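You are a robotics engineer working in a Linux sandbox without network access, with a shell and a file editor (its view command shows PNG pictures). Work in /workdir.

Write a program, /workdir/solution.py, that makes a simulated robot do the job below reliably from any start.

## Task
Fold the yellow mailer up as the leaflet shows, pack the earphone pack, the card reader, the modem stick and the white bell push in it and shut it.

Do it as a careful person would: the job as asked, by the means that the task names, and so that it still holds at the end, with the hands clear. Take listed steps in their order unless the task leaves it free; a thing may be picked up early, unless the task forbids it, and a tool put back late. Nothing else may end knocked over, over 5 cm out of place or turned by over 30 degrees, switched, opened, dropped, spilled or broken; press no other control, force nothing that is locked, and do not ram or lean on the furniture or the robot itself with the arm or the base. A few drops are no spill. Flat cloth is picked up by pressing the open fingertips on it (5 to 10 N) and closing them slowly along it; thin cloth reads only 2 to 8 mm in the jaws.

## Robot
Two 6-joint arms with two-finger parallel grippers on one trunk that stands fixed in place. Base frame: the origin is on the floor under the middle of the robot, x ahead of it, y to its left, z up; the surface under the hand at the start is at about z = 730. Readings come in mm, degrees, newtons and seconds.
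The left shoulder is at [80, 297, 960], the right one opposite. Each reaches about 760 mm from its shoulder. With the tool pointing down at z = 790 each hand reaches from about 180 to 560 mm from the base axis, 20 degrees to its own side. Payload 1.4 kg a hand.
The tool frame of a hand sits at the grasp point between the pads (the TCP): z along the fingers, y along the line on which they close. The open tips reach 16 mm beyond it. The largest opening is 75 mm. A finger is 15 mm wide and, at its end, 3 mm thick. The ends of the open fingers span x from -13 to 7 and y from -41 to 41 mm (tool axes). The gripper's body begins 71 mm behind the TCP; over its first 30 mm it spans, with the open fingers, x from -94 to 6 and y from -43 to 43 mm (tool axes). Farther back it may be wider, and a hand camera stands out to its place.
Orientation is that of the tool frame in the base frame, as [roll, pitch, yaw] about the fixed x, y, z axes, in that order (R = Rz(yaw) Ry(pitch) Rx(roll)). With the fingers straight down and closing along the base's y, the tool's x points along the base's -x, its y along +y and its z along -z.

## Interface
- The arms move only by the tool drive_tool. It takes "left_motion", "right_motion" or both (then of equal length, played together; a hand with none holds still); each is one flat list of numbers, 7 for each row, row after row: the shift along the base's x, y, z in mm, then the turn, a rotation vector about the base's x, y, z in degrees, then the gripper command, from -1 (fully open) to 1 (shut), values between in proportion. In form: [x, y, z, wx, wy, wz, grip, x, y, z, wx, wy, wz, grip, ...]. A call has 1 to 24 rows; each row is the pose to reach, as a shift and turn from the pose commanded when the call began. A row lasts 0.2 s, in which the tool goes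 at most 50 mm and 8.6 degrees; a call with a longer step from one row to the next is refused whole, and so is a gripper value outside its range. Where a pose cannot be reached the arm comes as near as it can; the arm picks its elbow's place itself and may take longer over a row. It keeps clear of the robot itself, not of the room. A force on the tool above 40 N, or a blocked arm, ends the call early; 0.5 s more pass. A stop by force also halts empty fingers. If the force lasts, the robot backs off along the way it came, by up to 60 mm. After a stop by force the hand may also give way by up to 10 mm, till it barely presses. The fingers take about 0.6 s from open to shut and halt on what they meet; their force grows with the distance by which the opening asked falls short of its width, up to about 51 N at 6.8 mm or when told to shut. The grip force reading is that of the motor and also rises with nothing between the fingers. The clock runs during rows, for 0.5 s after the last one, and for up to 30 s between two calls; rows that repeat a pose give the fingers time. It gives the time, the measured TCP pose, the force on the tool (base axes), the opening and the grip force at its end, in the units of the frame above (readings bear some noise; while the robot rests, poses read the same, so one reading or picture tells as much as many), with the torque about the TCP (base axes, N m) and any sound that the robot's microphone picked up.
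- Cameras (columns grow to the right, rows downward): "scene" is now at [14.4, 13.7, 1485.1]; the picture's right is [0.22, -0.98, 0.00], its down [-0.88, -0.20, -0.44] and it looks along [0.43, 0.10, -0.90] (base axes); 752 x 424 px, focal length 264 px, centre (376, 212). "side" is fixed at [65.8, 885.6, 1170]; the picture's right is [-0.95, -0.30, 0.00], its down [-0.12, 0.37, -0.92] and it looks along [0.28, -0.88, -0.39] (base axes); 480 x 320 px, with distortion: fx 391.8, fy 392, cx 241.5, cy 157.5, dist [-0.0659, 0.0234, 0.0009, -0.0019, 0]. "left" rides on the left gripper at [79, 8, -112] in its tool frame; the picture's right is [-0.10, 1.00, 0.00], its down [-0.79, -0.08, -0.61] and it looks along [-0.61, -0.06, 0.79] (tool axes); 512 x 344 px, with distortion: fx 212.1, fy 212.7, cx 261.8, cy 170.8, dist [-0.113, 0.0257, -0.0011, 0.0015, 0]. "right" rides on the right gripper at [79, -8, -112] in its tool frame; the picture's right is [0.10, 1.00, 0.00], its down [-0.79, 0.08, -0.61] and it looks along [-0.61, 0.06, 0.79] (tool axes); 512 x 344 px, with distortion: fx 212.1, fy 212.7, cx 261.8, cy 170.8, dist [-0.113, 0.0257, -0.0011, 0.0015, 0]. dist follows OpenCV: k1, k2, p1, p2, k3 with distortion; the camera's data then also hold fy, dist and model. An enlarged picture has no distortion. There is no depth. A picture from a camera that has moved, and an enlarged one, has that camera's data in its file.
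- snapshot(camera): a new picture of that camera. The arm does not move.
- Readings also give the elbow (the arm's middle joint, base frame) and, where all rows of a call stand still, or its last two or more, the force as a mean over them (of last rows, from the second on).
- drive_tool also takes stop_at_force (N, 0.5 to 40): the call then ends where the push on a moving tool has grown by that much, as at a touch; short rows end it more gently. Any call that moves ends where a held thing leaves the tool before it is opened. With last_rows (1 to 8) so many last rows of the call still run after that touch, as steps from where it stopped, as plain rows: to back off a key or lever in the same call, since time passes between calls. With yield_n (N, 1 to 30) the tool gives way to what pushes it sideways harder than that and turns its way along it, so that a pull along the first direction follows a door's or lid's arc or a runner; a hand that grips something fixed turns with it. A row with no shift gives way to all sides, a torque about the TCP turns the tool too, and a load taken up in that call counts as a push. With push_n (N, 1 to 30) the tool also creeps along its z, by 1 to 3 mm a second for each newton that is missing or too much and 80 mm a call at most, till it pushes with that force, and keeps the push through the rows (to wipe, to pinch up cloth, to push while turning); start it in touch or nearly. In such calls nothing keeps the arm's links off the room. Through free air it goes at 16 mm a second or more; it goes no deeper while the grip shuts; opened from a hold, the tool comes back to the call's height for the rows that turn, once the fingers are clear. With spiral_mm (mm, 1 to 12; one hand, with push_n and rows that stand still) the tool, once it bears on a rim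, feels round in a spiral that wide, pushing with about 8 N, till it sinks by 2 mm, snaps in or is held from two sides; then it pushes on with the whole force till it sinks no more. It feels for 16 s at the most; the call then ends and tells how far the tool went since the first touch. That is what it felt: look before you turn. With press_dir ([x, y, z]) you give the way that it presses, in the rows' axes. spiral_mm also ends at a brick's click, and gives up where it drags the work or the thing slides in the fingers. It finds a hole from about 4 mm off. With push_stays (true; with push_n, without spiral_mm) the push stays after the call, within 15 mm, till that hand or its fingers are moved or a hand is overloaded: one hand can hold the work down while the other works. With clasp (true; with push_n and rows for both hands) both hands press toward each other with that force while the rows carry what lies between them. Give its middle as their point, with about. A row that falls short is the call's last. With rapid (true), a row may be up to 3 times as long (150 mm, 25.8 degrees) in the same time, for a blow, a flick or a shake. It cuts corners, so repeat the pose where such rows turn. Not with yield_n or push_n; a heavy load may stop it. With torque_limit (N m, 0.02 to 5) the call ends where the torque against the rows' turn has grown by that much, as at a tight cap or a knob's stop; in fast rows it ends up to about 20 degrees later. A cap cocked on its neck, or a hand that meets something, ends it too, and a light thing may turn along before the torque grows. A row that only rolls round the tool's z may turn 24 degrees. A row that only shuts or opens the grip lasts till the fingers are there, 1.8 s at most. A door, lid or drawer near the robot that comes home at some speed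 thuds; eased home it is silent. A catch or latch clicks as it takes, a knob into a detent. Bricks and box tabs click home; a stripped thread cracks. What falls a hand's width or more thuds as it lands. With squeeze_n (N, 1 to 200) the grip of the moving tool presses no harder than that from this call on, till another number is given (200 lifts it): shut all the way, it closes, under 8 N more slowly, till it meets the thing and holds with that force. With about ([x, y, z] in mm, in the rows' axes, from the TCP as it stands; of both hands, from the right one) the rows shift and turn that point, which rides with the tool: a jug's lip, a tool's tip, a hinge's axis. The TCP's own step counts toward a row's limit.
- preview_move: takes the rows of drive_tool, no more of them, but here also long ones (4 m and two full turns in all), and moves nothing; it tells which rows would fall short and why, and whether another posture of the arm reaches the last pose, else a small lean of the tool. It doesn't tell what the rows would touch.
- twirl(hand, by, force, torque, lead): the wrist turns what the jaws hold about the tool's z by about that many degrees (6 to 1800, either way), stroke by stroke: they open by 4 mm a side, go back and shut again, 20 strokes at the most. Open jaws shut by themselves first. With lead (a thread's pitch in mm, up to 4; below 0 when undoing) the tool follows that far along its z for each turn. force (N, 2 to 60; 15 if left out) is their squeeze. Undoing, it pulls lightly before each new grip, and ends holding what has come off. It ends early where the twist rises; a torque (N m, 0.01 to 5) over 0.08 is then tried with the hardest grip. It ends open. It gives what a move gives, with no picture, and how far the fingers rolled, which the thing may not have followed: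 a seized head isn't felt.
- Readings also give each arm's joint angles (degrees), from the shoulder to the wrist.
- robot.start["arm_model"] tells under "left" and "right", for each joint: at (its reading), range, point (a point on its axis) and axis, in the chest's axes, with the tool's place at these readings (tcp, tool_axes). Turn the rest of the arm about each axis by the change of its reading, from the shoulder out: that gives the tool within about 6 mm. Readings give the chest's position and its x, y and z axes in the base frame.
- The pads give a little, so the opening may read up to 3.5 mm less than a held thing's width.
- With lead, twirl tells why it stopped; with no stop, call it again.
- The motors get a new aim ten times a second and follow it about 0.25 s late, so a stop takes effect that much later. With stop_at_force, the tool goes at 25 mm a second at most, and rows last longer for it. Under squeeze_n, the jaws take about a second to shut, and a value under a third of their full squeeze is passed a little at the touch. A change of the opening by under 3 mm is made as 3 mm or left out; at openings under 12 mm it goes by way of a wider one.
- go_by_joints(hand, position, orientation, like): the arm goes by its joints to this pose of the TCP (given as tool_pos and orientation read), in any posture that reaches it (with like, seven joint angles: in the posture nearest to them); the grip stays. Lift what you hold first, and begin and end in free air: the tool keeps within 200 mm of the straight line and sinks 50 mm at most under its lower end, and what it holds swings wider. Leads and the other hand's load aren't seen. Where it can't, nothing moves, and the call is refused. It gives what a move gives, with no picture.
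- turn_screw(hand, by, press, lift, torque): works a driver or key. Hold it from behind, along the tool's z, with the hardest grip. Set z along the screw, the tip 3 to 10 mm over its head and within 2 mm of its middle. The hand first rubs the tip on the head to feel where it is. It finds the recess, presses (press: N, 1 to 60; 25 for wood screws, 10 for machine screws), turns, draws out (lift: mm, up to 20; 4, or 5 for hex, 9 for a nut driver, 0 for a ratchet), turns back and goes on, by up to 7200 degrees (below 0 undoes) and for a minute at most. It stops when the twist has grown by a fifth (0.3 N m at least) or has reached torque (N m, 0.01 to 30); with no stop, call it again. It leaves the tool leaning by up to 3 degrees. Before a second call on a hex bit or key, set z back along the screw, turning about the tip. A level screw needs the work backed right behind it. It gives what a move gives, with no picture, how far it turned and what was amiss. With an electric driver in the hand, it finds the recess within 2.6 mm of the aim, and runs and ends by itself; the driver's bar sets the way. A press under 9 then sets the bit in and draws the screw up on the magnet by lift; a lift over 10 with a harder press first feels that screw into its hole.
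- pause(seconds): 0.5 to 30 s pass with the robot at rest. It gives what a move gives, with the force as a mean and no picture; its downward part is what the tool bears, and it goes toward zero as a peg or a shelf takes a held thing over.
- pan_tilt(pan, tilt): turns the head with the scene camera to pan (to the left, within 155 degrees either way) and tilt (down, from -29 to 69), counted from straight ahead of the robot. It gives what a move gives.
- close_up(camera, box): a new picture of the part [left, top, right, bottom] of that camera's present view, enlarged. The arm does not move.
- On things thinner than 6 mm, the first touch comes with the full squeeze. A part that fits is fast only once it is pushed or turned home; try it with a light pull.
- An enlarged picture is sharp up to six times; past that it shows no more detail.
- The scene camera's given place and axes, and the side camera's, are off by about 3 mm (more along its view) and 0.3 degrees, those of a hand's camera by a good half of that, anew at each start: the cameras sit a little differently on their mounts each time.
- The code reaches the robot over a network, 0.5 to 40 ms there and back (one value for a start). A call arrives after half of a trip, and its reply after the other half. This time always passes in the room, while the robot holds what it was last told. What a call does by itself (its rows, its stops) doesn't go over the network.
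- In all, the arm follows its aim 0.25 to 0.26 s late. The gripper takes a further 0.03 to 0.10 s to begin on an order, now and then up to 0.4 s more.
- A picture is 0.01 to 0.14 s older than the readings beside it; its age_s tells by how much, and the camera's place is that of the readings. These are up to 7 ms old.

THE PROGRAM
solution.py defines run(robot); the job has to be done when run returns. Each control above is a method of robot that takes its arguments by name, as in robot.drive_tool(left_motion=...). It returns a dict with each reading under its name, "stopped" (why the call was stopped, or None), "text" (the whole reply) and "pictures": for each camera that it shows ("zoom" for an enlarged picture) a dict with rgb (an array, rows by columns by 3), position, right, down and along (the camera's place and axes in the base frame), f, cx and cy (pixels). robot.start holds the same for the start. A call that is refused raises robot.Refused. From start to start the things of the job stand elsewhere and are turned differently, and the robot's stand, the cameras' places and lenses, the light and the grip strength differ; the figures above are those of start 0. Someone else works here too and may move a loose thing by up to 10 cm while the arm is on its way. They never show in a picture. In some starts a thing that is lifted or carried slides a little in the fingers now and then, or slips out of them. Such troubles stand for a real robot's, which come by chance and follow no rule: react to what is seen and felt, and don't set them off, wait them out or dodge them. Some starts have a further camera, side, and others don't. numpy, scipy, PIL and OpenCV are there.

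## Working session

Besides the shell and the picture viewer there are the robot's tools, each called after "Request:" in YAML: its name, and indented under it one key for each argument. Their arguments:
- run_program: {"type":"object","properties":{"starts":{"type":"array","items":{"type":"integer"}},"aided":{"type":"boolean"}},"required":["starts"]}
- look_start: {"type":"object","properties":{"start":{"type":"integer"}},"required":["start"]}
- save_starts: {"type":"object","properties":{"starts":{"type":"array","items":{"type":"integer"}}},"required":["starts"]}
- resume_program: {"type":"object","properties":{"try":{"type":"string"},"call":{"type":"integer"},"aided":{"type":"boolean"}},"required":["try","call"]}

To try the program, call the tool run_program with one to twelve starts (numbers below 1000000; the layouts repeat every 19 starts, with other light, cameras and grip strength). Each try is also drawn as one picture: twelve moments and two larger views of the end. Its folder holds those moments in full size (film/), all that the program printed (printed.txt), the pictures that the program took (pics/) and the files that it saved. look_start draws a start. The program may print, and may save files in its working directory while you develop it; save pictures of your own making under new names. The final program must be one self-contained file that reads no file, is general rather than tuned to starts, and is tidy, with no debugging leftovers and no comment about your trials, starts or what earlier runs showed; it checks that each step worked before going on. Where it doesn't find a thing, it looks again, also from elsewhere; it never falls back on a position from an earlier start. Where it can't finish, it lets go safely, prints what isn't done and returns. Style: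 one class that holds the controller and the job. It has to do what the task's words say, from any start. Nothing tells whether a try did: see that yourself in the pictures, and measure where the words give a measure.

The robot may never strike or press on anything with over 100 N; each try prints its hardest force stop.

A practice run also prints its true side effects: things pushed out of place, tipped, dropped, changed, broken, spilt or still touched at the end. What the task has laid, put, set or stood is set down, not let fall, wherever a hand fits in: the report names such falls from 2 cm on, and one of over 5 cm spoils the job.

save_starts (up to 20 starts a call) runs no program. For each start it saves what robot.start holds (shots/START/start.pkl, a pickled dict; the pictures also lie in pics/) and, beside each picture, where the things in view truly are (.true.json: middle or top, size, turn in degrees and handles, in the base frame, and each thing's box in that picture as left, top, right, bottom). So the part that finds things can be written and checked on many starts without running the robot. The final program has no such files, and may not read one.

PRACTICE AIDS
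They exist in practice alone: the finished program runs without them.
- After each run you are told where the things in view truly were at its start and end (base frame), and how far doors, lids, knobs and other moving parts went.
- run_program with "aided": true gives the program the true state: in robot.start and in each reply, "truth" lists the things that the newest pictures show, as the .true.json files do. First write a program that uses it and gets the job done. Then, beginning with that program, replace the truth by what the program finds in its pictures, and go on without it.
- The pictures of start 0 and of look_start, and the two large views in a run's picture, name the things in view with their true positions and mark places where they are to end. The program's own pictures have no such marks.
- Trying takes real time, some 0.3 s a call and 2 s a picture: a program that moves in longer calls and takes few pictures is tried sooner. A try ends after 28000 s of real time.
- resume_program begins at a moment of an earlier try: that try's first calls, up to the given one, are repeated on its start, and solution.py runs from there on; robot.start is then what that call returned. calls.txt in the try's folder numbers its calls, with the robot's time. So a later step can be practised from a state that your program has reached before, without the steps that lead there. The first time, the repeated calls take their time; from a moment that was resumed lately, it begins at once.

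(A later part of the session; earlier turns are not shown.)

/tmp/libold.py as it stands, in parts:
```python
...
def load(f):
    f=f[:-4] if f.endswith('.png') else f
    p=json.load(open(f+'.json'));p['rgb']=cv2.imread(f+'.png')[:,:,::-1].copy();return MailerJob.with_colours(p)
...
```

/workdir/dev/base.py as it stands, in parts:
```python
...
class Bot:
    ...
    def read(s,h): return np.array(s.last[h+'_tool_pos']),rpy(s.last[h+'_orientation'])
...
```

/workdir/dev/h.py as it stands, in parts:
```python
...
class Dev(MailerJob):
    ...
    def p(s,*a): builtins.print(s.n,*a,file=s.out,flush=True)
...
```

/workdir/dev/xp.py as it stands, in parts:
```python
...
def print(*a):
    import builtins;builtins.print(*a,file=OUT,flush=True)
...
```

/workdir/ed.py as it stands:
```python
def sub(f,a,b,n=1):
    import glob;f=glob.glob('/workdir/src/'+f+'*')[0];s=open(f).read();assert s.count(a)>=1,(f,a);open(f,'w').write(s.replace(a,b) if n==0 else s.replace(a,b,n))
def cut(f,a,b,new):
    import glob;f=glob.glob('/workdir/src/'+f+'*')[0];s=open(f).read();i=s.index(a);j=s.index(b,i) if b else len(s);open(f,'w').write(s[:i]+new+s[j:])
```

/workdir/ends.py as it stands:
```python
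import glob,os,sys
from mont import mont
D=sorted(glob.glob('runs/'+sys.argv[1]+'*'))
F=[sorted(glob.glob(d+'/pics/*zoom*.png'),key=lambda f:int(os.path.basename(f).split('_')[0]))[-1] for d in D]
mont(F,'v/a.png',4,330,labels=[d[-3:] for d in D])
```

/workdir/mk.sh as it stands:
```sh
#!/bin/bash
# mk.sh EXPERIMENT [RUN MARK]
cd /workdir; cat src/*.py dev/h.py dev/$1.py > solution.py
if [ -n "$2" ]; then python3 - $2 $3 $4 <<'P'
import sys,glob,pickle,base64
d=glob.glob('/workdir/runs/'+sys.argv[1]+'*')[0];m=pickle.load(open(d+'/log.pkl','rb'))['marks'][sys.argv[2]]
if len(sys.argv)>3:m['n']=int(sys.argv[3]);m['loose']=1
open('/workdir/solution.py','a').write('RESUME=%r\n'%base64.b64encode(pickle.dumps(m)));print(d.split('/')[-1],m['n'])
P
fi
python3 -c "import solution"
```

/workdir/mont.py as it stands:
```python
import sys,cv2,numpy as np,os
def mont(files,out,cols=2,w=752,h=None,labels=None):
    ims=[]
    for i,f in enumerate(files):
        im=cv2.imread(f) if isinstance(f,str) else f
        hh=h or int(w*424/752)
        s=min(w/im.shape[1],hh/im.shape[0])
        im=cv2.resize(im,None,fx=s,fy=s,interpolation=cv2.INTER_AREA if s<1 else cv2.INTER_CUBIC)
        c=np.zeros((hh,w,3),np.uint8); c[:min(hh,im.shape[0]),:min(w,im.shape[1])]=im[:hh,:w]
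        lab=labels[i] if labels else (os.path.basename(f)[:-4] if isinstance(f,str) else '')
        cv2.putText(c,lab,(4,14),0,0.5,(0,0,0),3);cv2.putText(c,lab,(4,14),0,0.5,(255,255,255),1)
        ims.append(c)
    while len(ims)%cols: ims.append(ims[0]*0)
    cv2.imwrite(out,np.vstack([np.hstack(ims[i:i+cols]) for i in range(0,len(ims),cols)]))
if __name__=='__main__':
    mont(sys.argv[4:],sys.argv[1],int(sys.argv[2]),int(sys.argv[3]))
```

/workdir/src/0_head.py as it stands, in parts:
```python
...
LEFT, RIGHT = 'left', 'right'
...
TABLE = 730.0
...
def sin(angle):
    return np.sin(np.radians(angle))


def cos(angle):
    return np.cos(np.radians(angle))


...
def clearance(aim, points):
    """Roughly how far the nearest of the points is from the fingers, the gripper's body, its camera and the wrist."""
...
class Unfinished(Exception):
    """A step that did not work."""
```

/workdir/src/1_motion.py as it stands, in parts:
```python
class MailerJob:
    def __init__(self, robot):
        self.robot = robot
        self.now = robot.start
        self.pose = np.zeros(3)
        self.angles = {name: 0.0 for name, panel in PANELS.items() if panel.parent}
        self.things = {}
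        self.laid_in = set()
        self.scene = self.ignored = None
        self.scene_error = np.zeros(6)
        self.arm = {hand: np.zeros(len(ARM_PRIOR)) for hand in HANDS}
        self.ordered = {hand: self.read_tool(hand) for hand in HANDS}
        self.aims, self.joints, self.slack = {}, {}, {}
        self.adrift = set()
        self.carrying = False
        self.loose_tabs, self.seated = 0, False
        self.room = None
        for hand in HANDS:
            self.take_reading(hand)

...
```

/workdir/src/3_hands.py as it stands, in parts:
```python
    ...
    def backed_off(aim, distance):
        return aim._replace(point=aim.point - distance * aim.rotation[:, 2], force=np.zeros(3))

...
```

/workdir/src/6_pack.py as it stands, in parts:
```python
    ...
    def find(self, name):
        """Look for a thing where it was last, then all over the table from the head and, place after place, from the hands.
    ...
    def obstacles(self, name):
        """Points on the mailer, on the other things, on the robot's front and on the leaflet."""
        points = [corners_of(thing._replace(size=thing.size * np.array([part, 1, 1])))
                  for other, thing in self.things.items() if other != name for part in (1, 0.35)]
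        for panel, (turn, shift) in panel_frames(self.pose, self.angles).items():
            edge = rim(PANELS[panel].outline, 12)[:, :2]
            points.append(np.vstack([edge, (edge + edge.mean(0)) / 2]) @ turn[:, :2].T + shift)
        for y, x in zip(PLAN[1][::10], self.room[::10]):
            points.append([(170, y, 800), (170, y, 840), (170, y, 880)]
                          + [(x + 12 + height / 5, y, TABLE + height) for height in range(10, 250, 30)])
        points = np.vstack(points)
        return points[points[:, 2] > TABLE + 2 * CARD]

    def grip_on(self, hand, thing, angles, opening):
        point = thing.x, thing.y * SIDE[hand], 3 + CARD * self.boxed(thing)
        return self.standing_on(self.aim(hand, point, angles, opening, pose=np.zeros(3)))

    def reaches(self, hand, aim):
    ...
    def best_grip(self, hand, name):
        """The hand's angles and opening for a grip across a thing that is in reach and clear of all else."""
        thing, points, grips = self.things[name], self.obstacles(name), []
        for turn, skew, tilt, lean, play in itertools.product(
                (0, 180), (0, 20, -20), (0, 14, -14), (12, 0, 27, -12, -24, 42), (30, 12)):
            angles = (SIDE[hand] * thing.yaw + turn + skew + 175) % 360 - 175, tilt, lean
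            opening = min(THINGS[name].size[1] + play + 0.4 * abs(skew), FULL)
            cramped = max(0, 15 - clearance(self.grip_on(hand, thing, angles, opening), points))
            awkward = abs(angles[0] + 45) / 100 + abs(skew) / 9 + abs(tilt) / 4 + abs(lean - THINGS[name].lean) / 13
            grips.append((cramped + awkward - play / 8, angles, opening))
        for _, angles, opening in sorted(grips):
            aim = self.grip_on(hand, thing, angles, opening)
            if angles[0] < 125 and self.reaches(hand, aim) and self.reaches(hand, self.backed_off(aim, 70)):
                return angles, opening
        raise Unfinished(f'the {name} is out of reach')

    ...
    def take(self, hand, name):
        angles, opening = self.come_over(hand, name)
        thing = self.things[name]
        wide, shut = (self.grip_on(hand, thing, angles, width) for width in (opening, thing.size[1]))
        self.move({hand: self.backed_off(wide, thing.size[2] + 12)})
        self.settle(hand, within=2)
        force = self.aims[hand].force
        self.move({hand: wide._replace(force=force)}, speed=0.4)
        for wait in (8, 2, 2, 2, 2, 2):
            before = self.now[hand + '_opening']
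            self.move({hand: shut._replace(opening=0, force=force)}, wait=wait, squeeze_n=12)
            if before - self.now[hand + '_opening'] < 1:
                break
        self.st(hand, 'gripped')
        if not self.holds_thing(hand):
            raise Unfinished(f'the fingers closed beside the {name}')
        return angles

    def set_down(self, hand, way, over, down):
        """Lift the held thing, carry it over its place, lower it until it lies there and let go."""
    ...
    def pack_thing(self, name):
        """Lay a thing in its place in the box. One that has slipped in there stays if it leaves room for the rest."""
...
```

```bash
cd /workdir && cat src/7_shut.py; cat src/5_sides.py
```

```text
    # ------------------------------------------------------------------ the lid

    def hold_box(self, hand):
        holding = self.aim(hand, (-61.5, 45, 39), (-90, 0, 42))
        self.pinch(hand, holding)
        self.move({hand: holding._replace(force=-12 * Z)}, speed=0.5)

    def fold_wing(self, hand):
        """Fold a wing in. The lid leans forward under the push, and the crease with it."""
        self.hold_box(OTHER[hand])
        self.angles[f'{hand} wing'] = 96
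        keys = [(-35, 44, -90, 0, 60), (45, 44, -90, 0, 60), (90, 37, -75, 0, 60), (125, 36, -58, 0, 60), (179, 40, -35, 0, 65)]
        self.crease(hand, wing_fold(max(self.angles['lid'] + 2, 8), 54), keys, 4)
        self.unpinch(OTHER[hand])

    def fold_flap(self):
        """Bend the tuck flap over in a pinch as far as the wrist goes, and on from there with the upper finger."""
        def pinched(angle, push):
            return self.aim(LEFT, on_flap(fold, angle, 35, -CARD / 2)[0], (-90, -lid - angle, 35), force=(push / 6, 0, -push))

        def pushed(angle, opening, push):
            tilt = np.interp(angle, [100, 130], [-82, -65])
            return self.aim(LEFT, on_flap(fold, angle, 36)[0], (-90, tilt, 35), opening, 1, (push / 8, 0, -push))

        lid, flap = self.angles['lid'], self.angles['flap']
        fold = flap_fold(lid, 22)
        self.hold_box(RIGHT)
        self.pinch(LEFT, pinched(flap, 0))
        self.angles['flap'] = 68
        self.move({LEFT: [pinched(angle, 4 + angle / 20) for angle in np.linspace(flap, 82 - lid, 4)]}, speed=0.6)
        self.st(LEFT, 'bent')
        for key in [(90, 0, 9), (100, 13, 8), (112, 20, 7.5)] + [(120, 26, push) for push in np.arange(7, 13, 0.6)]:
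            self.move({LEFT: pushed(*key)}, speed=0.5, wait=2)
            self.st(LEFT, 'over %.1f' % key[2], 1)
            if self.tip(LEFT, 1)[2] < 173:
                break
        self.call('pause', seconds=5)
        if self.tip(LEFT, 1)[2] > 150:
            path = [pushed(angle, 34, push) for angle, push in ((115, 6), (95, 3), (75, 0), (55, 0))]
        else:
            path = [self.aim(LEFT, (-35, 45, height), (-90, -65, 35), 26) for height in (self.tip(LEFT)[2], 190)]
        self.move({LEFT: path}, speed=0.6)
        self.move({LEFT: [self.backed_off(self.aims[LEFT], 45), self.aim(LEFT, (-20, 120, 240), (-90, 0, 40), FULL)]})
        self.unpinch(RIGHT)

    def astride(self, lid, flap, down, force=(0, 0, 0), play=0):
        """The jaws over the flap's crease: one fingertip on the flap, the other this far down the lid."""
        far, near = on_flap(lid_fold(45), lid, 119 - down)[0], on_flap(flap_fold(lid, 45), flap, 42)[0]
        ahead, _, up = far - near
        middle = (near + far) / 2 + 5.6 * np.cross(unit(far - near), Y)
        return self.aim(LEFT, middle, (-90, np.degrees(np.arctan2(-up, ahead)), 60), np.hypot(ahead, up) + play, force=force)

    def on_lid(self, lid, tilt, lean, opening, push):
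        aim = self.standing_on(self.aim(LEFT, on_flap(lid_fold(45), lid, 87)[0], (-90, tilt, lean)))
        return aim._replace(opening=opening, shift=opening / 2, force=-push * Z)

    def lower_lid(self, lid, flap):
        """Squeeze the flap under and bring the lid down until the flap is behind the front wall."""
        aim = self.astride(lid, flap, 25, play=20)
        self.move({LEFT: self.raised(self.backed_off(aim, 70), 40)}, speed=2)
        self.move({LEFT: [self.backed_off(aim, 30), aim]})
        for key in ((lid, flap + 5, 25, (0, 0, -3)), (lid + 3, 95, 28, (-0.5, 0, -5)), (lid + 6, 115, 32, (-1.4, 0, -5)),
                    (25, 115, 32, (0, 0, -5)), (42, 115, 32, (1, 0, -4.5)), (56, 116, 32, (1, 0, -4)), (67, 116, 32, (1, 0, -4))):
            if key[0] >= lid:
                self.move({LEFT: self.astride(*key)}, speed=0.5, wait=2)
                self.st(LEFT, 'roll%d' % key[0])

    def tuck(self):
        lid, flap = self.angles['lid'], self.angles['flap']
        self.angles.update(lid=90, flap=90)
        if lid < 72:
            self.lower_lid(lid, flap)
        else:
            self.move({LEFT: [self.above(self.on_lid(70, -18, 52, 54, 0), distance) for distance in (110, 20)]}, speed=2)
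        for key in ((74, -18, 52, 54, 3.5), (82, 0, 45, 58, 5), (90, 10, 40, 58, 8), (90, 10, 40, 58, 14)):
            self.move({LEFT: self.on_lid(*key)}, speed=0.4, wait=2)
        self.st(LEFT, 'shut', 1)
        self.let_go(LEFT)

    def shut(self):
        self.place_box(SHUTTING_POSE)
        for hand in HANDS:
            self.until(lambda: self.angles[f'{hand} wing'] > 87, lambda: self.fold_wing(hand), f'folding the {hand} wing', 4)
        self.mark('wings')
        self.until(lambda: self.angles['flap'] > 58, self.fold_flap, 'folding the tuck flap')
        self.mark('flap')
        self.until(lambda: self.angles['lid'] > 84, self.tuck, 'tucking in the lid')

    # ------------------------------------------------------------------ the double side walls

    def under_side(self, hand, angle, radius, opening=0, tilt=58):
        """The upper finger behind the whole side flap, which stands at this angle."""
        part = np.clip((angle - 20) / 60, 0, 1)
        point = on_flap(SIDE_FOLD, angle, radius, 3)[0] + (8 + 7 * part) * X
        return self.aim(hand, point, (0, tilt, 28 + 7 * part), opening, -1)

    def rolling(self, hand, turn, inward=0):
        """One finger on the outer wall and one on the inner wall, which is rolled over by this angle."""
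        top = min(turn, 90)
        upper = on_flap(Fold(np.array([15, 98.2 - 6.8 * sin(top), 64.8 + 6.8 * cos(top)]), Z, -Y), turn,
                        np.interp(turn, [45, 180], [42, 52]))[0]
        _, out, up = np.array([15, 100, min(48, upper[2])]) - upper
        force = (0, -3.5 * max(cos(turn), 0) - inward, -3 * sin(turn) - 2 * (turn > 100))
        return self.aim(hand, upper, (0, np.degrees(np.arctan2(-up, out)), 35), np.hypot(out, up), -1, force)

    def on_side(self, hand, opening=0, push=0, height=20):
        """The jaws astride the double wall."""
        return self.aim(hand, (23, 95.5, height), (0, 0, 42), opening, force=-push * Z)

    def on_top(self, hand, opening, push):
        """The same, so deep that the palm bears on the wall's top."""
        return self.on_side(hand, opening, push, 11)

    def check_clamp(self, hand):
        if not 6 < self.now[hand + '_opening'] < 14:
            raise Unfinished(f'the {hand} side wall is not between the jaws')

    def lift_side(self, hand, lifting):
        """While the other hand lifts the mailer, slip a finger under the side flap, and stand the flap up."""
        holder = OTHER[hand]
        self.move({holder: [lifting(0), lifting(0.5), lifting(1)]}, speed=0.6)
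        self.st(holder, 'lifted')
        beside = self.under_side(hand, 8, 155)
        self.move({hand: [self.raised(beside, 100), beside]}, speed=1.5)
        self.move({hand: self.under_side(hand, 11, 117)})
        self.move({hand: [self.under_side(hand, 15, 116), self.under_side(hand, 20, 114)],
                   holder: [lifting(0.5), lifting(0.12)]}, speed=0.6)
        self.move({holder: [lifting(0), lifting(0)._replace(force=-10 * Z)]}, speed=0.2)
        self.st(holder, 'down')
        self.pose = self.pose - self.miss(holder) * [1, 1, 0]
        path = [self.under_side(hand, *key) for key in ((40, 112, 10), (60, 110, 35, 60), (80, 111, 60, 64), (92, 112, 70, 64))]
        return path + [self.rolling(hand, turn) for turn in (30, 42, 54)]

    def start_side(self, hand, lifting):
        """Stand a side's outer wall up and begin to roll the rest over. Returns how far it is rolled."""
        outer, top, inner = (self.angles[f'{hand} {part}'] for part in ('outer', 'top', 'inner'))
        if outer < 30:
            turn, path = 54, self.lift_side(hand, lifting)
        else:
            turn = np.clip(top + inner + 8, 54, 115)
            behind = self.aim(hand, on_flap(SIDE_FOLD, outer - 12, 48)[0] + 15 * X, (0, 60, 35), 70, 1)
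            self.move({hand: [self.raised(self.backed_off(behind, 70), 70), self.backed_off(behind, 60)]}, speed=2)
            path = [behind, self.rolling(hand, 45, 5), self.rolling(hand, turn - 15, 5), self.rolling(hand, turn, 1)]
        self.angles.update({f'{hand} outer': 51, f'{hand} top': 40, f'{hand} inner': 60})
        for leg in (path[:3], path[3:]):
            self.move(self.braced(hand, leg, lifting(0)._replace(force=-12 * Z)), speed=0.65)
            self.st(hand, 'miss %.0f' % np.linalg.norm(self.miss(hand)), -1)
            if np.linalg.norm(self.miss(hand)) > 25:
                raise Unfinished(f'the {hand} side has caught on something')
        self.st(hand, 'b%d' % turn, -1)
        return turn

    def first_side(self, hand):
        """Roll one side over its ears and keep it clamped, so that it holds the front and back walls upright."""
        def lifting(part):
            return self.raised(self.on_front(helper, 20 * part, 89 + 10 * part, lean=36), 10 * part)

        helper = OTHER[hand]
        self.pinch(helper, self.on_front(helper, 0, self.angles['front'], lean=36))
        turn = self.start_side(hand, lifting)
        self.unpinch(helper)
        behind, upright = (self.aim(helper, on_flap(wall_fold(1, 104), angle, 130)[0], (-90, 4, 40), 55, 1)
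                           for angle in (min(self.angles['back'] - 12, 58), 97))
        over = behind._replace(point=self.aims[helper].point + [0, 110 * SIDE[helper], 90])
        self.move({helper: [over, self.backed_off(behind, 110)]}, speed=2)
        self.move({helper: [behind, self.raised(between(behind, upright, 0.5), 8), upright]}, speed=0.8)
        self.st(helper, 'back', 1)
        self.move({hand: [self.rolling(hand, turn) for turn in np.linspace(turn, 170, 10)]}, speed=0.4)
        self.st(hand, 'b170', 1)
        self.move({hand: self.on_side(hand, push=5)}, wait=6, squeeze_n=14)
        away = between(behind, upright, 0.6)
        self.move({helper: [away, self.backed_off(away, 110), over]}, speed=1.5)
        self.st(hand, 'clamped')
        self.check_clamp(hand)
        self.pinch(helper, self.on_front(helper, 0, 83, 0, 66))
        self.move({helper: self.on_front(helper, 0, 92, 8, 66)}, speed=0.4, wait=3)
        self.move({hand: self.on_side(hand)}, wait=6, squeeze_n=200)
        self.st(hand, 'squeezed')
        self.unpinch(helper)

    def second_side(self, hand):
        """Roll the other side over while the first one serves as the handle."""
        holder = OTHER[hand]
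        self.pose = self.pose - self.miss(holder) * [0.3, 1, 0]
        x, _, height = self.tip(holder)
        turn = self.start_side(hand, lambda part: self.aim(holder, (x, 95.5, height + 22 * part), (0, 4 * part, 42)))
        holding = self.aims[holder]._replace(force=-12 * Z)
        self.move(self.braced(hand, [self.rolling(hand, turn) for turn in np.linspace(turn, 180, 11)], holding), speed=0.5)
        self.st(hand, 'b180', -1)
        self.move({hand: self.aim(hand, (15, 95, 13), (0, 0, 35), force=-4 * Z), holder: holding._replace(force=-3 * Z)}, wait=5)
        self.st(hand, 'squeezed')
        self.check_clamp(hand)

    def rest_palm(self, hand, squeeze):
        """Take the load off the jaws, open them a little and let the palm down on the wall's top."""
        self.move({hand: [self.on_side(hand, 0, 0, 22), self.on_side(hand, 16.5, 0, 18)]}, wait=3, squeeze_n=squeeze)
        self.move({hand: self.on_top(hand, 16.5, 3)}, speed=0.2)

    def seat(self, hands):
        """Work the jaws shut and open while the palm presses on each wall's top, until the tabs have clicked home.

        Shutting brings the tabs over their slots, but they go down only once the jaws no longer clamp the wall.
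        """
        pushes = dict.fromkeys(hands, 12)
        for squeeze, hand in itertools.product((24, 24, 32, 21, 24), hands):
            wanted = max(self.loose_tabs - TABS, 0)
            if self.loose_tabs <= 0 or hand not in pushes:
                continue
            self.rest_palm(hand, squeeze)
            self.move({hand: self.on_top(hand, 0, 1)}, wait=6)
            for _ in range(3):
                self.move({hand: self.on_top(hand, 0, pushes[hand])}, speed=0.4, wait=9)
                self.st(hand, 'shut %.1f' % self.now[hand + '_opening'])
                self.move({hand: self.on_top(hand, 16.5, pushes[hand])}, wait=4)
                if self.loose_tabs <= wanted:
                    del pushes[hand]
                    break
                pushes[hand] = min(pushes[hand] + np.clip((27 - self.now[hand + '_contact_force'][2]) / 3, 0, 2.5), 22)
            self.move({hand: [self.on_top(hand, 16.5, 3), self.on_top(hand, 0, 3)]}, speed=0.4, wait=6)
            self.st(hand, 'seat %d' % pushes.get(hand, 0))
        for hand in hands:
            self.rest_palm(hand, 200)
            self.move({hand: self.on_top(hand, 16.5, 14)}, speed=0.3, wait=2)
            self.move({hand: self.on_top(hand, 16.5, 3)}, speed=0.5)
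            self.st(hand, 'home')
        self.seated = self.loose_tabs <= 0

    def side_stands(self, hand):
        return self.angles[f'{hand} outer'] > 80 and self.angles[f'{hand} top'] + self.angles[f'{hand} inner'] > 160

    def roll_sides(self):
        first = max(HANDS, key=lambda hand: (self.side_stands(hand), self.angles[f'{hand} outer'] < 30))
        hands = sorted((first, OTHER[first]), key=self.side_stands)
        self.loose_tabs, self.seated = max(self.loose_tabs, sum(TABS for hand in HANDS if not self.side_stands(hand))), False
        for hand, roll in ((first, self.first_side), (OTHER[first], self.second_side)):
            if self.side_stands(hand):
                self.pinch(hand, self.on_side(hand))
            else:
                roll(hand)
            self.mark('first' if hand == first else 'second')
        self.seat(hands)
        self.angles.update({f'{hand} {part}': 90 for hand in HANDS for part in ('outer', 'top', 'inner')}, front=90, back=90)
        for hand in hands:
            wide = self.aim(hand, (20, 75, 22), (0, 0, 42), FULL)
            self.move({hand: [self.on_side(hand, 30, 0, 16), wide]}, speed=0.5, wait=2)
            self.move({hand: [self.backed_off(self.raised(wide, 45), 25), self.aim(hand, (0, 120, 120), (0, 0, 30), FULL)]})

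    def place_box(self, pose):
        """Carry the box to a pose unless it stands near enough."""
        def move_box():
            hand = LEFT if self.pose[1] > 0 else RIGHT
            self.pinch(hand, self.on_front(hand, 0, self.angles['front'], 0, 22))
            self.carry(hand, pose, 22)
            self.unpinch(hand)

        self.until(lambda: np.all(np.abs(self.pose - pose) < (16, 30, 7)), move_box, 'placing the box')

    def raise_sides(self):
        def step():
            self.place_box(WORK_POSE)
            self.roll_sides()

        try:
            self.until(lambda: self.seated and all(map(self.side_stands, HANDS)), step, 'rolling the side walls', 5)
        except Unfinished:
            if not all(map(self.side_stands, HANDS)):
                raise
            print('The side walls stand, but not every tab was heard to click.')
```

```bash
cd /workdir && cat dev/h.py | head -90; ls runs/086_start76 runs/086_start76/film
```

```text
# ======================= dev harness =======================
ab=lambda k:''.join(w[0] for w in k.split()[:-1])+k.split()[-1][:2]
import os,pickle,builtins,time,traceback,base64
np.set_printoptions(precision=1,suppress=True,linewidth=200)
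RESUME=None
class Dev(MailerJob):
    KEEP=('pose','angles','scene_error','arm','aims','ordered','joints','slack')
    MORE=('off','A','adrift','clicks','loose_tabs','seated','room','laid_in','TT')
    def __init__(s,robot):
        s.out=open('out.txt','w');s.pics={};s.TT={};s.n=0;s.log=[];s.marks={};s.T=robot.start.get('truth');s.t0=time.time()
        super().__init__(robot)
        if RESUME:
            d=pickle.loads(base64.b64decode(RESUME));s.n=d.pop('n');d['aims']={h:Aim(*a) for h,a in d['aims'].items()};d['things']={h:Sighting(*a) for h,a in d.get('things',{}).items()};s.__dict__.update(d)
            s.ignored=cv2.imdecode(np.frombuffer(d['ign'],np.uint8),0) if d.get('ign') else np.zeros((424,752),np.uint8)
            s.scene=s.with_colours({**d['scene'],'rgb':np.zeros((424,752,3),np.uint8)})
    def p(s,*a): builtins.print(s.n,*a,file=s.out,flush=True)
    def keep(s,pic,tag):
        f='p%03d%s'%(s.n,tag);cv2.imwrite(f+'.jpg',pic['rgb'][:,:,::-1],[cv2.IMWRITE_JPEG_QUALITY,98,cv2.IMWRITE_JPEG_SAMPLING_FACTOR,cv2.IMWRITE_JPEG_SAMPLING_FACTOR_444])
        s.pics[f]={k:v for k,v in pic.items() if np.ndim(v)<2}|{'jpg':open(f+'.jpg','rb').read()};os.remove(f+'.jpg');return f
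    def sg(s,n,g):
        if not g:return 'None'
        t=s.TT.get(n);return '%.2f(%d,%d,%d)%s'%(g.score,g.x,g.y,g.yaw,'S'*(g.size!=THINGS[n].size))+('e(%d,%d,%d)'%(g.x-t['centre'][0],g.y-t['centre'][1],(g.yaw-t['yaw']+90)%180-90) if t else '')
    def note(s,*a):
        if a[0]=='look':
            s.log[-1]['pic']=s.keep(a[1],'look');M,A=s.truth()
            e=' '.join('%s=%.0f/%.0f'%(ab(k),s.angles[k],A[k]) for k in sorted(s.fresh) if abs(s.angles[k]-A[k])>5 and not(k[-3:]in('top','ner') and A[k]>78))
            d=s.pose-[*M['centre'][:2],M['yaw']+90] if M else 0
            s.p('look',np.round(d).astype(int),'d%.2f'%a[2] if a[2]>.18 else '',s.tru(),'!!'+e if e else '')
        elif a[0]=='seen':s.p('seen',a[1][0],s.sg(a[1],a[2]),s.sg(a[1],a[3]),np.round(a[4]),a[5])
        elif a[0]=='packed':
            g=s.things[a[1]];c=s.in_box(g)
            if s.boxed(g) and len(s.laid_in)<4 or a[1][0]=='e' and s.boxed(g):s.p('packed',a[1][0],s.sg(a[1],g),np.round([c[:,0].min(),c[:,0].max(),c[:,1].min(),c[:,1].max()]))
        else:s.log.append(dict(n=s.n,kind='note',a=a))
    def trued(s,c):
        p=super().trued(c);s.log[-1]['pic']=s.keep(p,c);return p
    def plan_view(s,c,around=None):
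        s.close=around;r=super().plan_view(c,around);s.close=None;return r
    def enlarged(s,pts):
        p=super().enlarged(pts)
        if getattr(s,'close',0):s.log[-1]['pic']=s.keep(p,'close')
        return p
    def state(s):
        d={k:pickle.loads(pickle.dumps(getattr(s,k))) for k in s.KEEP+getattr(s,'MORE',()) if k!='aims' and hasattr(s,k)}
        d['aims']={h:tuple(a) for h,a in s.aims.items()};d['things']={h:tuple(a) for h,a in s.things.items()};d['n']=s.n;d['ign']=s.ignored is not None and cv2.imencode('.png',s.ignored)[1].tobytes()
        d['scene']=s.scene and {k:v for k,v in s.scene.items() if np.ndim(v)<2};return d
    def mark(s,name): s.marks[name]=s.state();s.p('==',name,'t=%.0f'%s.now['clock'],s.tru())
    def call(s,control,**a):
        r=super().call(control,**a);s.n+=1
        if r.get('truth'):s.T=r['truth'];s.truth()
        s.log.append(dict(n=s.n,kind=control,camera=a.get('camera'),now={k:v for k,v in s.now.items() if k not in('pictures','text','truth','arm_model')},truth=r.get('truth'),pose=s.pose.copy(),angles=dict(s.angles),scene_error=s.scene_error.copy(),arm=dict(s.arm)))
        bad=[r[k] for k in r if 'out of reach' in k]
        if r.get('stopped') or bad:
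            s.p('STOP',str(r['stopped'])[:85],str(bad)[:130])
        if r.get('heard'):s.p('HEARD',r['heard'])
        return r
    def truth(s):
        A=s.__dict__.setdefault('A',{});M=None;s.fresh=set()
        for t in s.T or []:
            if t['name']=='yellow mailer':M=t
            elif t['name'] in THINGS:s.TT[t['name']]=t
            elif 'now' in t:k=t['name'][14:].replace('wall top','top').replace(' wall','').replace('lid wing','wing').replace('tuck ','');A[k]=t['now'];s.fresh.add(k)
        return M,A
    def tru(s):
        M,A=s.truth()
        o=f"M{[int(c) for c in M['centre']]},{M['yaw']+90:.0f},t{M.get('tilt',0):.0f} " if M else ''
        return o+' '.join(''.join(w[0] for w in k.split()[:-1])+k.split()[-1][:2]+'=%.0f'%v for k,v in sorted(A.items()) if abs(v)>.7 and k in s.fresh and not any(w in k for w in getattr(s,'mute',())))
    def st(s,h,tag='',f=0):
        if getattr(s,'peek',0):s.snapshot(h)
        s.p(tag,h[0],s.tip(h,f),'F',(rz(-s.pose[2])@s.now[h+'_contact_force']*[1,SIDE[h],1]).round().astype(int),'o%.0f'%s.now[h+'_opening'],s.tru())
    def cheat(s):
        s.over((60,0,50),330);M,A=s.truth()
        if not hasattr(s,'off'):s.off=s.pose-[*M['centre'][:2],M['yaw']+90]
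        if M:s.pose=np.array([*M['centre'][:2],M['yaw']+90])+s.off
        s.angles.update(A);s.fresh=set(A);s.p('look',s.pose,s.tru())
    def W(s,pt): return rz(s.pose[2])@np.array(pt,float)+[*s.pose[:2],TABLE]
    def over(s,pt=(30,0,50),w=260): return s.enlarged(s.W(pt)+np.array([[0,w,0],[0,-w,0]]))
    def sidecam(s,pt=(0,0,60),w=200):
        if not hasattr(s,'sc'):s.sc=s.snapshot('side')
        c=project(s.sc,s.W(pt));a=w*s.sc['f']/((s.W(pt)-s.sc['position'])@s.sc['along']);h=np.array([a,a*2/3]);c=np.clip(c,h,[480,320]-h)
        s.call('close_up',camera='side',box=np.r_[c-h,c+h].round().astype(int).tolist())
    def save(s): pickle.dump(dict(log=s.log,marks=s.marks,pics=s.pics),open('log.pkl','wb'))
def run(robot):
    s=Dev(robot);globals()['print']=s.p
    try:
        if getattr(s,'loose',0):
            for h in HANDS:s.take_reading(h);s.rest_exactly(h)
        experiment(s)
    except Unfinished as e: s.p('UNFINISHED',e)
    except Exception: s.p(traceback.format_exc()[-900:])
runs/086_start76:
calls.txt
film
film.png
log.pkl
out.txt
pics
printed.txt
solution.py

runs/086_start76/film:
00_0s.png
01_27s.png
02_41s.png
03_88s.png
04_127s.png
05_180s.png
06_251s.png
07_346s.png
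08_456s.png
09_564s.png
10_659s.png
11_756s.png
```

```bash
cd /workdir && cat > lidend.py <<'E'
import pickle,glob,sys
for d in sorted([d for k in sys.argv[1:] for d in glob.glob('runs/'+k+'*')]):
    try:L=pickle.load(open(d+'/log.pkl','rb'))['log']
    except Exception: continue
    T=[e for e in L if e.get('truth')]
    if not T: continue
    e=T[-1]
    print(d,{t['name'][14:]:t['now'] for t in e['truth'] if 'now' in t and any(w in t['name'] for w in('lid','flap','front wall','back wall'))},'seen lid',L[-1].get('angles',{}).get('lid'))
E
python3 lidend.py 086; python3 ends.py 086
```

```text
runs/086_start200 {'left lid wing': 94.7} seen lid 90
runs/086_start204 {'right lid wing': 95.8, 'left lid wing': 95.1} seen lid 90
runs/086_start208 {'left lid wing': 97.8, 'right lid wing': 94.5} seen lid 90
runs/086_start212 {'left lid wing': 96.6, 'right lid wing': 97.3} seen lid 90
runs/086_start218 {'right lid wing': 96.9, 'left lid wing': 97.5} seen lid 90
runs/086_start62 {'right lid wing': 1.4, 'left lid wing': 1.3} seen lid 0.5
runs/086_start64 {'left lid wing': 95.2} seen lid 90
runs/086_start65 {'left lid wing': 95.4} seen lid 90
runs/086_start68 {'right lid wing': 95.9} seen lid 90
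runs/086_start71 {'left lid wing': 95.8, 'right lid wing': 95.5} seen lid 90
runs/086_start76 {'left lid wing': 95.2, 'right lid wing': 94.5} seen lid 90
runs/086_start93 {'left lid wing': 97.7, 'right lid wing': 94.8} seen lid 90
```

View /workdir/v/a.png

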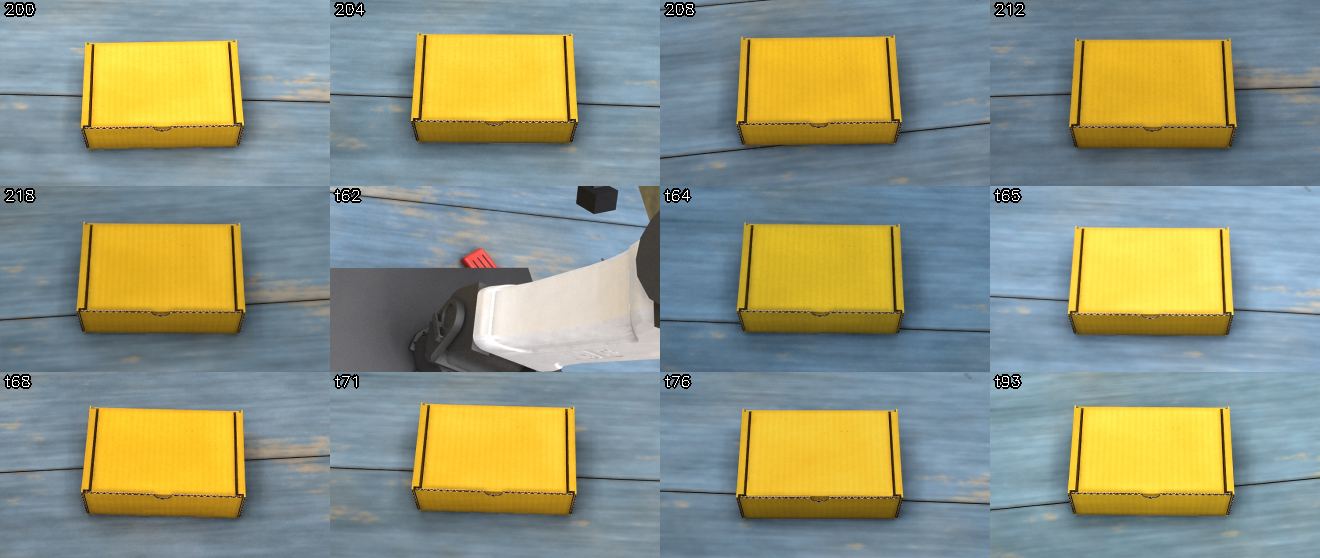

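```bash
cd /workdir && grep -E "^[0-9]+ shut l" runs/08[356]*/out.txt runs/07[89]*/out.txt runs/080*/out.txt | sed -E 's/M\[[^ ]* [^ ]* [^ ]* //; s/(lbea|lfea|lin|lou|lto|rbea|rfea|rin|rou|rto)=[0-9-]+ ?//g' | cut -c6-140; grep packed runs/086_start76/out.txt
```

```text
083_start214/out.txt:579 shut l [-30.1  48.7  64. ] F [-1  0 15] o58 ba=91 fl=89 fr=89 lwi=95 li=91
083_start235/out.txt:614 shut l [-30.4  50.3  63.6] F [ 0  1 17] o58 ba=91 fl=89 fr=89 lwi=98 li=91
085_start214/out.txt:637 shut l [-30.7  49.5  64.4] F [ 1  2 16] o58 ba=91 fl=89 fr=89 lwi=95 li=91
085_start235/out.txt:628 shut l [-26.5  47.1  64.4] F [ 2  0 16] o56 ba=91 fl=89 fr=89 lwi=93 li=91
085_start71/out.txt:630 shut l [-29.1  48.2  63.6] F [-2  1 15] o57 ba=91 fl=89 fr=89 lwi=95 li=91
085_start75/out.txt:564 shut l [-29.7  48.5  64.3] F [ 0  1 15] o59 ba=91 fl=89 fr=89 lwi=94 li=91
086_start200/out.txt:522 shut l [-30.3  50.2  64.7] F [ 0  1 16] o59 ba=91 fl=88 fr=89 lwi=95 li=91
086_start204/out.txt:505 shut l [-28.2  49.6  63.9] F [ 1  0 14] o58 ba=91 fl=89 fr=89 lwi=95 li=91
086_start208/out.txt:552 shut l [-29.4  49.9  64.5] F [-3  2 15] o58 ba=91 fl=89 fr=89 lwi=98 li=91
086_start212/out.txt:540 shut l [-31.2  49.   63.3] F [ 0  1 16] o57 ba=91 fl=88 fr=89 lwi=97 li=91
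086_start218/out.txt:572 shut l [-31.1  49.2  63.6] F [-2  1 16] o57 ba=91 fl=89 fr=89 lwi=98 li=91
086_start64/out.txt:658 shut l [-29.8  49.5  63.1] F [ 3  2 16] o58 ba=91 fl=89 fr=89 lwi=95 li=91
086_start65/out.txt:518 shut l [-29.7  49.2  64.1] F [ 2  1 16] o58 ba=91 fl=89 fr=89 lwi=95 li=91
086_start68/out.txt:590 shut l [-30.7  50.   62.5] F [ 0  2 16] o57 ba=91 fl=89 fr=89 lwi=98 li=91
086_start71/out.txt:576 shut l [-26.9  49.4  63.8] F [ 1  2 16] o58 ba=91 fl=89 fr=89 lwi=96 li=91
086_start76/out.txt:515 shut l [-30.5  49.8  66.7] F [-1  1 16] o58 ba=91 fl=90 fr=89 lwi=95 li=89
086_start93/out.txt:531 shut l [-32.6  48.9  63.4] F [ 1  1 16] o58 ba=91 fl=89 fr=89 lwi=98 li=91
078_start54/out.txt:485 shut l [-25.7  46.2  64.3] F [ 2  0 15] o57 ba=91 fl=89 fr=89 lwi=94 li=91
078_start62/out.txt:635 shut l [-30.   49.6  64.4] F [ 0  1 16] o58 ba=91 fl=89 fr=89 lwi=95 li=91
078_start64/out.txt:637 shut l [-30.8  49.3  62.7] F [ 1  2 16] o58 ba=91 fl=89 fr=89 lwi=95 li=91
078_start65/out.txt:576 shut l [-27.2  47.1  64. ] F [-2  1 16] o58 ba=91 fl=89 fr=89 lwi=95 li=91
078_start68/out.txt:557 shut l [-31.1  50.6  62.5] F [-1  1 16] o57 ba=91 fl=88 fr=89 lwi=98 li=91
078_start69/out.txt:459 shut l [-28.2  48.2  64.4] F [-2  1 16] o59 ba=91 fl=88 fr=89 lwi=96 li=91
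078_start70/out.txt:459 shut l [-30.1  49.3  64.2] F [ 1  1 16] o57 ba=91 fl=88 fr=89 lwi=95 li=91
078_start71/out.txt:607 shut l [-31.7  48.8  63.6] F [ 1  2 16] o57 ba=91 fl=89 fr=89 lwi=95 li=91
078_start73/out.txt:577 shut l [-27.   46.6  64.7] F [ 1  0 14] o58 ba=91 fl=89 fr=89 lwi=95 li=91
078_start75/out.txt:550 shut l [-29.2  49.2  64.1] F [ 0  1 17] o57 ba=91 fl=88 fr=89 lwi=101 li=91
079_start54/out.txt:475 shut l [-29.1  49.5  64.3] F [-1  2 15] o58 ba=91 fl=89 fr=89 lwi=94 li=91
079_start73/out.txt:464 shut l [-26.6  47.4  64.7] F [-2  0 15] o59 ba=91 fl=88 fr=89 lwi=94 li=91
079_start76/out.txt:478 shut l [-29.2  47.7  64.5] F [ 1  1 16] o58 ba=91 fl=89 fr=89 lwi=94 li=91
079_start77/out.txt:500 shut l [-31.2  49.3  63.5] F [ 2  1 17] o57 ba=91 fl=89 fr=89 lwi=95 li=91
079_start78/out.txt:437 shut l [-28.5  46.7  64.2] F [ 0  0 14] o59 ba=91 fl=88 fr=89 lwi=96 li=91
079_start79/out.txt:478 shut l [-29.8  48.7  63.9] F [-1  2 16] o59 ba=91 fl=89 fr=89 lwi=96 li=91
079_start80/out.txt:482 shut l [-27.   46.3  64.7] F [ 0  0 15] o58 ba=91 fl=89 fr=89 lwi=96 li=91
079_start82/out.txt:463 shut l [-29.4  48.1  64.5] F [ 0  1 15] o58 ba=91 fl=89 fr=89 lwi=95 li=91
079_start85/out.txt:551 shut l [-27.9  47.6  64.3] F [-2  1 16] o56 ba=91 fl=89 fr=89 lwi=96 li=91
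079_start86/out.txt:488 shut l [-28.5  48.   64.5] F [-1  1 14] o58 ba=91 fl=89 fr=89 lwi=96 li=91
079_start91/out.txt:487 shut l [-26.5  47.9  65.1] F [-2  2 16] o58 ba=91 fl=89 fr=89 lwi=89 li=91
079_start93/out.txt:487 shut l [-26.1  47.1  63.9] F [ 1  0 16] o58 ba=91 fl=89 fr=89 lwi=94 li=91
354 packed m 0.75(446,46,96)e(2,0,1) [21. 57.  4. 84.]
378 packed w 0.82(446,-48,81)e(0,3,1) [ 18.  58. -87. -13.]
402 packed c 0.74(404,38,90)e(1,2,0) [-22.  14.   7.  65.]
425 packed e 0.59(404,-34,90)e(4,1,0) [-23.  17. -66.  -6.]
429 packed e 0.59(404,-34,90)e(4,1,0) [-23.  17. -66.  -6.]
```

```bash
cd /workdir && cat > wg.py <<'E'
import re,glob,numpy as np
rows=[]
for f in sorted(glob.glob('runs/0[78]*/out.txt')):
    t=open(f).read()
    li=re.findall(r'shut l \[-\d.* li=(\d+)',t)
    for k,L,W in (('m',78,28),('w',70,30)):
        m=re.findall(r'packed %s [\d.]+\((\d+),(-?\d+),(\d+)\)S?(?:e\((-?\d+),(-?\d+),(-?\d+)\))? \[([^\]]*)\]'%k,t)
        if not m: continue
        m=m[-1];b=np.array(m[6].split(),float);yaw=np.radians(float(m[2]));c=np.array([b[:2].mean(),b[2:].mean()])
        u=np.array([np.cos(yaw),np.sin(yaw)]);v=np.array([-u[1],u[0]])
        C=np.array([c+i*u*L/2+j*v*W/2 for i in(-1,1) for j in(-1,1)])
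        o=C[np.argsort(-abs(C[:,1]))[:2]];o=o[o[:,0].argmin()]
        rows.append((k,round(o[0]),round(abs(o[1])),li[-1] if li else '-',f[5:-8]))
for k in 'mw':
    r=[x for x in rows if x[0]==k];print(k,len(r),'x',np.percentile([x[1] for x in r],[0,5,25,50,75,100]),'y',np.percentile([x[2] for x in r],[0,25,50,75,95,100]))
    print([x[1:] for x in r if x[1]<22 and x[2]>78 or x[3] not in('91','-')])
E
python3 wg.py
```

```text
m 48 x [18.   18.   20.75 22.5  25.   31.  ] y [75. 80. 81. 82. 84. 86.]
[(20, 81, '91', '070_start43'), (21, 82, '91', '070_start48'), (24, 79, '81', '070_start50'), (22, 84, '90', '070_start56'), (21, 79, '91', '078_start62'), (20, 82, '91', '078_start64'), (19, 82, '91', '079_start73'), (21, 82, '91', '079_start79'), (19, 80, '91', '079_start86'), (18, 85, '91', '079_start91'), (18, 82, '91', '083_start214'), (21, 82, '91', '083_start235'), (18, 82, '91', '085_start214'), (21, 81, '91', '085_start235'), (20, 84, '91', '085_start71'), (20, 80, '91', '086_start200'), (18, 82, '91', '086_start204'), (21, 83, '91', '086_start208'), (19, 83, '91', '086_start64'), (18, 81, '91', '086_start71'), (21, 81, '89', '086_start76')]
w 48 x [ 8.  13.  18.  19.5 22.  29. ] y [71. 77. 78. 80. 82. 82.]
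[(13, 81, '91', '070_start38'), (18, 78, '81', '070_start50'), (20, 80, '91', '070_start53'), (8, 79, '90', '070_start56'), (18, 80, '91', '078_start54'), (18, 80, '91', '079_start73'), (15, 79, '91', '079_start76'), (20, 79, '91', '079_start77'), (19, 81, '91', '079_start78'), (20, 80, '91', '079_start80'), (20, 79, '91', '086_start200'), (20, 79, '91', '086_start65'), (18, 80, '91', '086_start68'), (18, 82, '89', '086_start76')]
```

```bash
cd /workdir && cp -r src old/src086 && python3 - <<'E'
from ed import *
sub('6',"""            points.append([(170, y, 800), (170, y, 840), (170, y, 880)]
                          + [(x + 12 + height / 5, y, TABLE + height) for height in range(10, 250, 30)])
        points = np.vstack(points)
""","""            points.append([(x + 12 + height / 5, y, TABLE + height) for height in range(10, 250, 30)])
        points = np.vstack(points + list(itertools.product([170], range(-440, 441, 20), (800, 840, 880))))
""")
sub('6',"""            grips.append((cramped + awkward - play / 8, angles, opening))
""","""            failed = max(self.failed_grips.count((tilt, lean)) - 1, 0)
            grips.append((cramped + awkward + 6 * failed - play / 8, angles, opening))
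""")
sub('6',"""            if angles[0] < 125 and self.reaches(hand, aim) and self.reaches(hand, self.backed_off(aim, 70)):
""","""            if angles[0] < 125 and all(self.reaches(hand, self.backed_off(aim, distance)) for distance in (0, 35, 70)):
""")
sub('6',"""        thing = self.things[name]
        wide, shut =""","""        thing = self.things[name]
        self.failed_grips.append(angles[1:])
        wide, shut =""")
sub('6',"""            raise Unfinished(f'the fingers closed beside the {name}')
        return angles
""","""            raise Unfinished(f'the fingers closed beside the {name}')
        self.failed_grips.clear()
        return angles
""")
sub('0',"""        self.laid_in = set()
""","""        self.laid_in = set()
        self.failed_grips = []
""")
E
sed -i 's/failed_grips/tried_grips/g' src/*.py
cat > dev/e1.py <<'E'
def experiment(s):
    n='card reader';s.find(n);g=s.things[n];s.p(g)
    for ang in ((-4,0,0),(-7,0,0),(-4,14,-24),(-4,14,-12),(-4,0,-24),(-4,0,-12),(-4,0,12)):
      for dy in (0,3,6):
        a=s.grip_on(RIGHT,g._replace(y=g.y+dy),ang,74)
        s.p(ang,dy,[int(s.reaches(RIGHT,s.backed_off(a,d))) for d in (0,18,35,52,70)],'%.0f'%clearance(a,s.obstacles(n)))
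    s.pack_thing(n)
E
./mk.sh e1 086_start62 s4
```

```text
086_start62 384Traceback (most recent call last):
  File "<stdin>", line 25, in <module>
  File "/workdir/ed.py", line 2, in sub
    import glob;f=glob.glob('/workdir/src/'+f+'*')[0];s=open(f).read();assert s.count(a)>=1,(f,a);open(f,'w').write(s.replace(a,b) if n==0 else s.replace(a,b,n))
                                                                              ^^^^^^^^^^^^^
AssertionError: ('/workdir/src/0_head.py', '        self.laid_in = set()\n')
```

```bash
cd /workdir && python3 - <<'E'
from ed import *
sub('1',"""        self.laid_in = set()
""","""        self.laid_in = set()
        self.tried_grips = []
""")
E
grep -n "tried_grips" src/*.py; ./mk.sh e1 086_start62 s4
```

```text
src/1_motion.py:9:        self.tried_grips = []
src/6_pack.py:148:            failed = max(self.tried_grips.count((tilt, lean)) - 1, 0)
src/6_pack.py:183:        self.tried_grips.append(angles[1:])
src/6_pack.py:197:        self.tried_grips.clear()
086_start62 384
```

Request:
resume_program:
  try: "086_start62"
  call: 384
  aided: true

```text
start 62: the program ran to its end; ended at 645 s after 167 calls; force stops 0; side effects: none; picture: runs/087_start62/film.png
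truly, at the start (base frame, mm): yellow mailer middle [239.0, -113.0, 731.0], turned -128.0 degrees; earphone pack middle [518.0, -387.0, 738.0], turned 145.0 degrees; yellow mailer inside top [242.0, -115.0, 733.0], turned -128.0 degrees; card reader middle [185.0, -451.0, 738.0], turned 27.0 degrees; modem stick middle [391.0, 305.0, 738.0], turned -120.0 degrees; white bell push middle [287.0, 239.0, 739.0], turned -66.0 degrees; yellow mailer right lid wing middle [317.0, -314.0, 731.0], turned to 0.0 degrees (shut 90.0, open 0.0); yellow mailer right back ear middle [236.0, -266.0, 731.0], turned to 0.0 degrees (shut 90.0, open 0.0); yellow mailer back wall middle [312.0, -171.0, 731.0], turned to -0.0 degrees (shut 90.0, open 0.0); yellow mailer lid middle [384.0, -227.0, 731.0], turned to -0.0 degrees (shut 90.0, open 0.0); yellow mailer right outer wall middle [159.0, -215.0, 731.0], turned to 0.0 degrees (shut 90.0, open 0.0); yellow mailer left front ear middle [243.0, 40.0, 731.0], turned to -0.0 degrees (shut 90.0, open 0.0); yellow mailer left outer wall middle [320.0, -11.0, 731.0], turned to 0.0 degrees (shut 90.0, open 0.0); yellow mailer right wall top middle [137.0, -243.0, 731.0], turned to 0.0 degrees (shut 90.0, open 0.0); yellow mailer left wall top middle [341.0, 17.0, 731.0], turned to 0.0 degrees (shut 90.0, open 0.0); yellow mailer tuck flap middle [453.0, -281.0, 731.0], turned to -0.0 degrees (shut 90.0, open 0.0)
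truly, at the end (base frame, mm): yellow mailer middle [414.0, -4.0, 731.0], turned -90.0 degrees; earphone pack middle [518.0, -387.0, 738.0], turned 145.0 degrees; yellow mailer inside top [418.0, -4.0, 733.0], turned -90.0 degrees; card reader middle [410.0, 40.0, 741.0], turned 90.0 degrees; modem stick middle [343.0, 364.0, 738.0], turned 90.0 degrees; white bell push middle [482.0, 358.0, 739.0], turned -90.0 degrees; yellow mailer right lid wing middle [475.0, -115.0, 855.0], turned to 1.4 degrees (shut 90.0, open 0.0); yellow mailer right wall top middle [414.0, -100.0, 795.0], turned to 89.9 degrees (shut 90.0, open 0.0); yellow mailer left lid wing middle [477.0, 106.0, 855.0], turned to 1.3 degrees (shut 90.0, open 0.0); yellow mailer right outer wall middle [414.0, -103.0, 763.0], turned to 89.6 degrees (shut 90.0, open 0.0); yellow mailer left wall top middle [415.0, 91.0, 795.0], turned to 89.0 degrees (shut 90.0, open 0.0); yellow mailer left front ear middle [381.0, 91.0, 762.0], turned to 89.5 degrees (shut 90.0, open 0.0); yellow mailer right inner wall middle [414.0, -96.0, 764.0], turned to 89.4 degrees (shut 90.0, open 0.0); yellow mailer left outer wall middle [415.0, 94.0, 763.0], turned to 89.6 degrees (shut 90.0, open 0.0); yellow mailer right back ear middle [448.0, -99.0, 762.0], turned to 89.9 degrees (shut 90.0, open 0.0); yellow mailer left inner wall middle [415.0, 87.0, 764.0], turned to 90.4 degrees (shut 90.0, open 0.0)
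truly, parts that move: yellow mailer right lid wing turns from 90 (shut) to 0 (open) degrees: 0 at the start, 0 to 2 on the way, 1.4 at the end; yellow mailer right back ear turns from 90 (shut) to 0 (open) degrees: 0 at the start, -2.2 to 162.3 on the way, 89.9 at the end; yellow mailer back wall turns from 90 (shut) to 0 (open) degrees: -0 at the start, -0 to 89.5 on the way, 89.5 at the end; yellow mailer lid turns from 90 (shut) to 0 (open) degrees: -0 at the start, -1.6 to 9.3 on the way, 0.5 at the end; yellow mailer right outer wall turns from 90 (shut) to 0 (open) degrees: 0 at the start, -0.1 to 90.6 on the way, 89.6 at the end; yellow mailer left front ear turns from 90 (shut) to 0 (open) degrees: -0 at the start, -6.3 to 158.4 on the way, 89.5 at the end; yellow mailer left outer wall turns from 90 (shut) to 0 (open) degrees: 0 at the start, -0.4 to 90.5 on the way, 89.6 at the end; yellow mailer right wall top turns from 90 (shut) to 0 (open) degrees: 0 at the start, -1.2 to 89.9 on the way, 89.9 at the end
```

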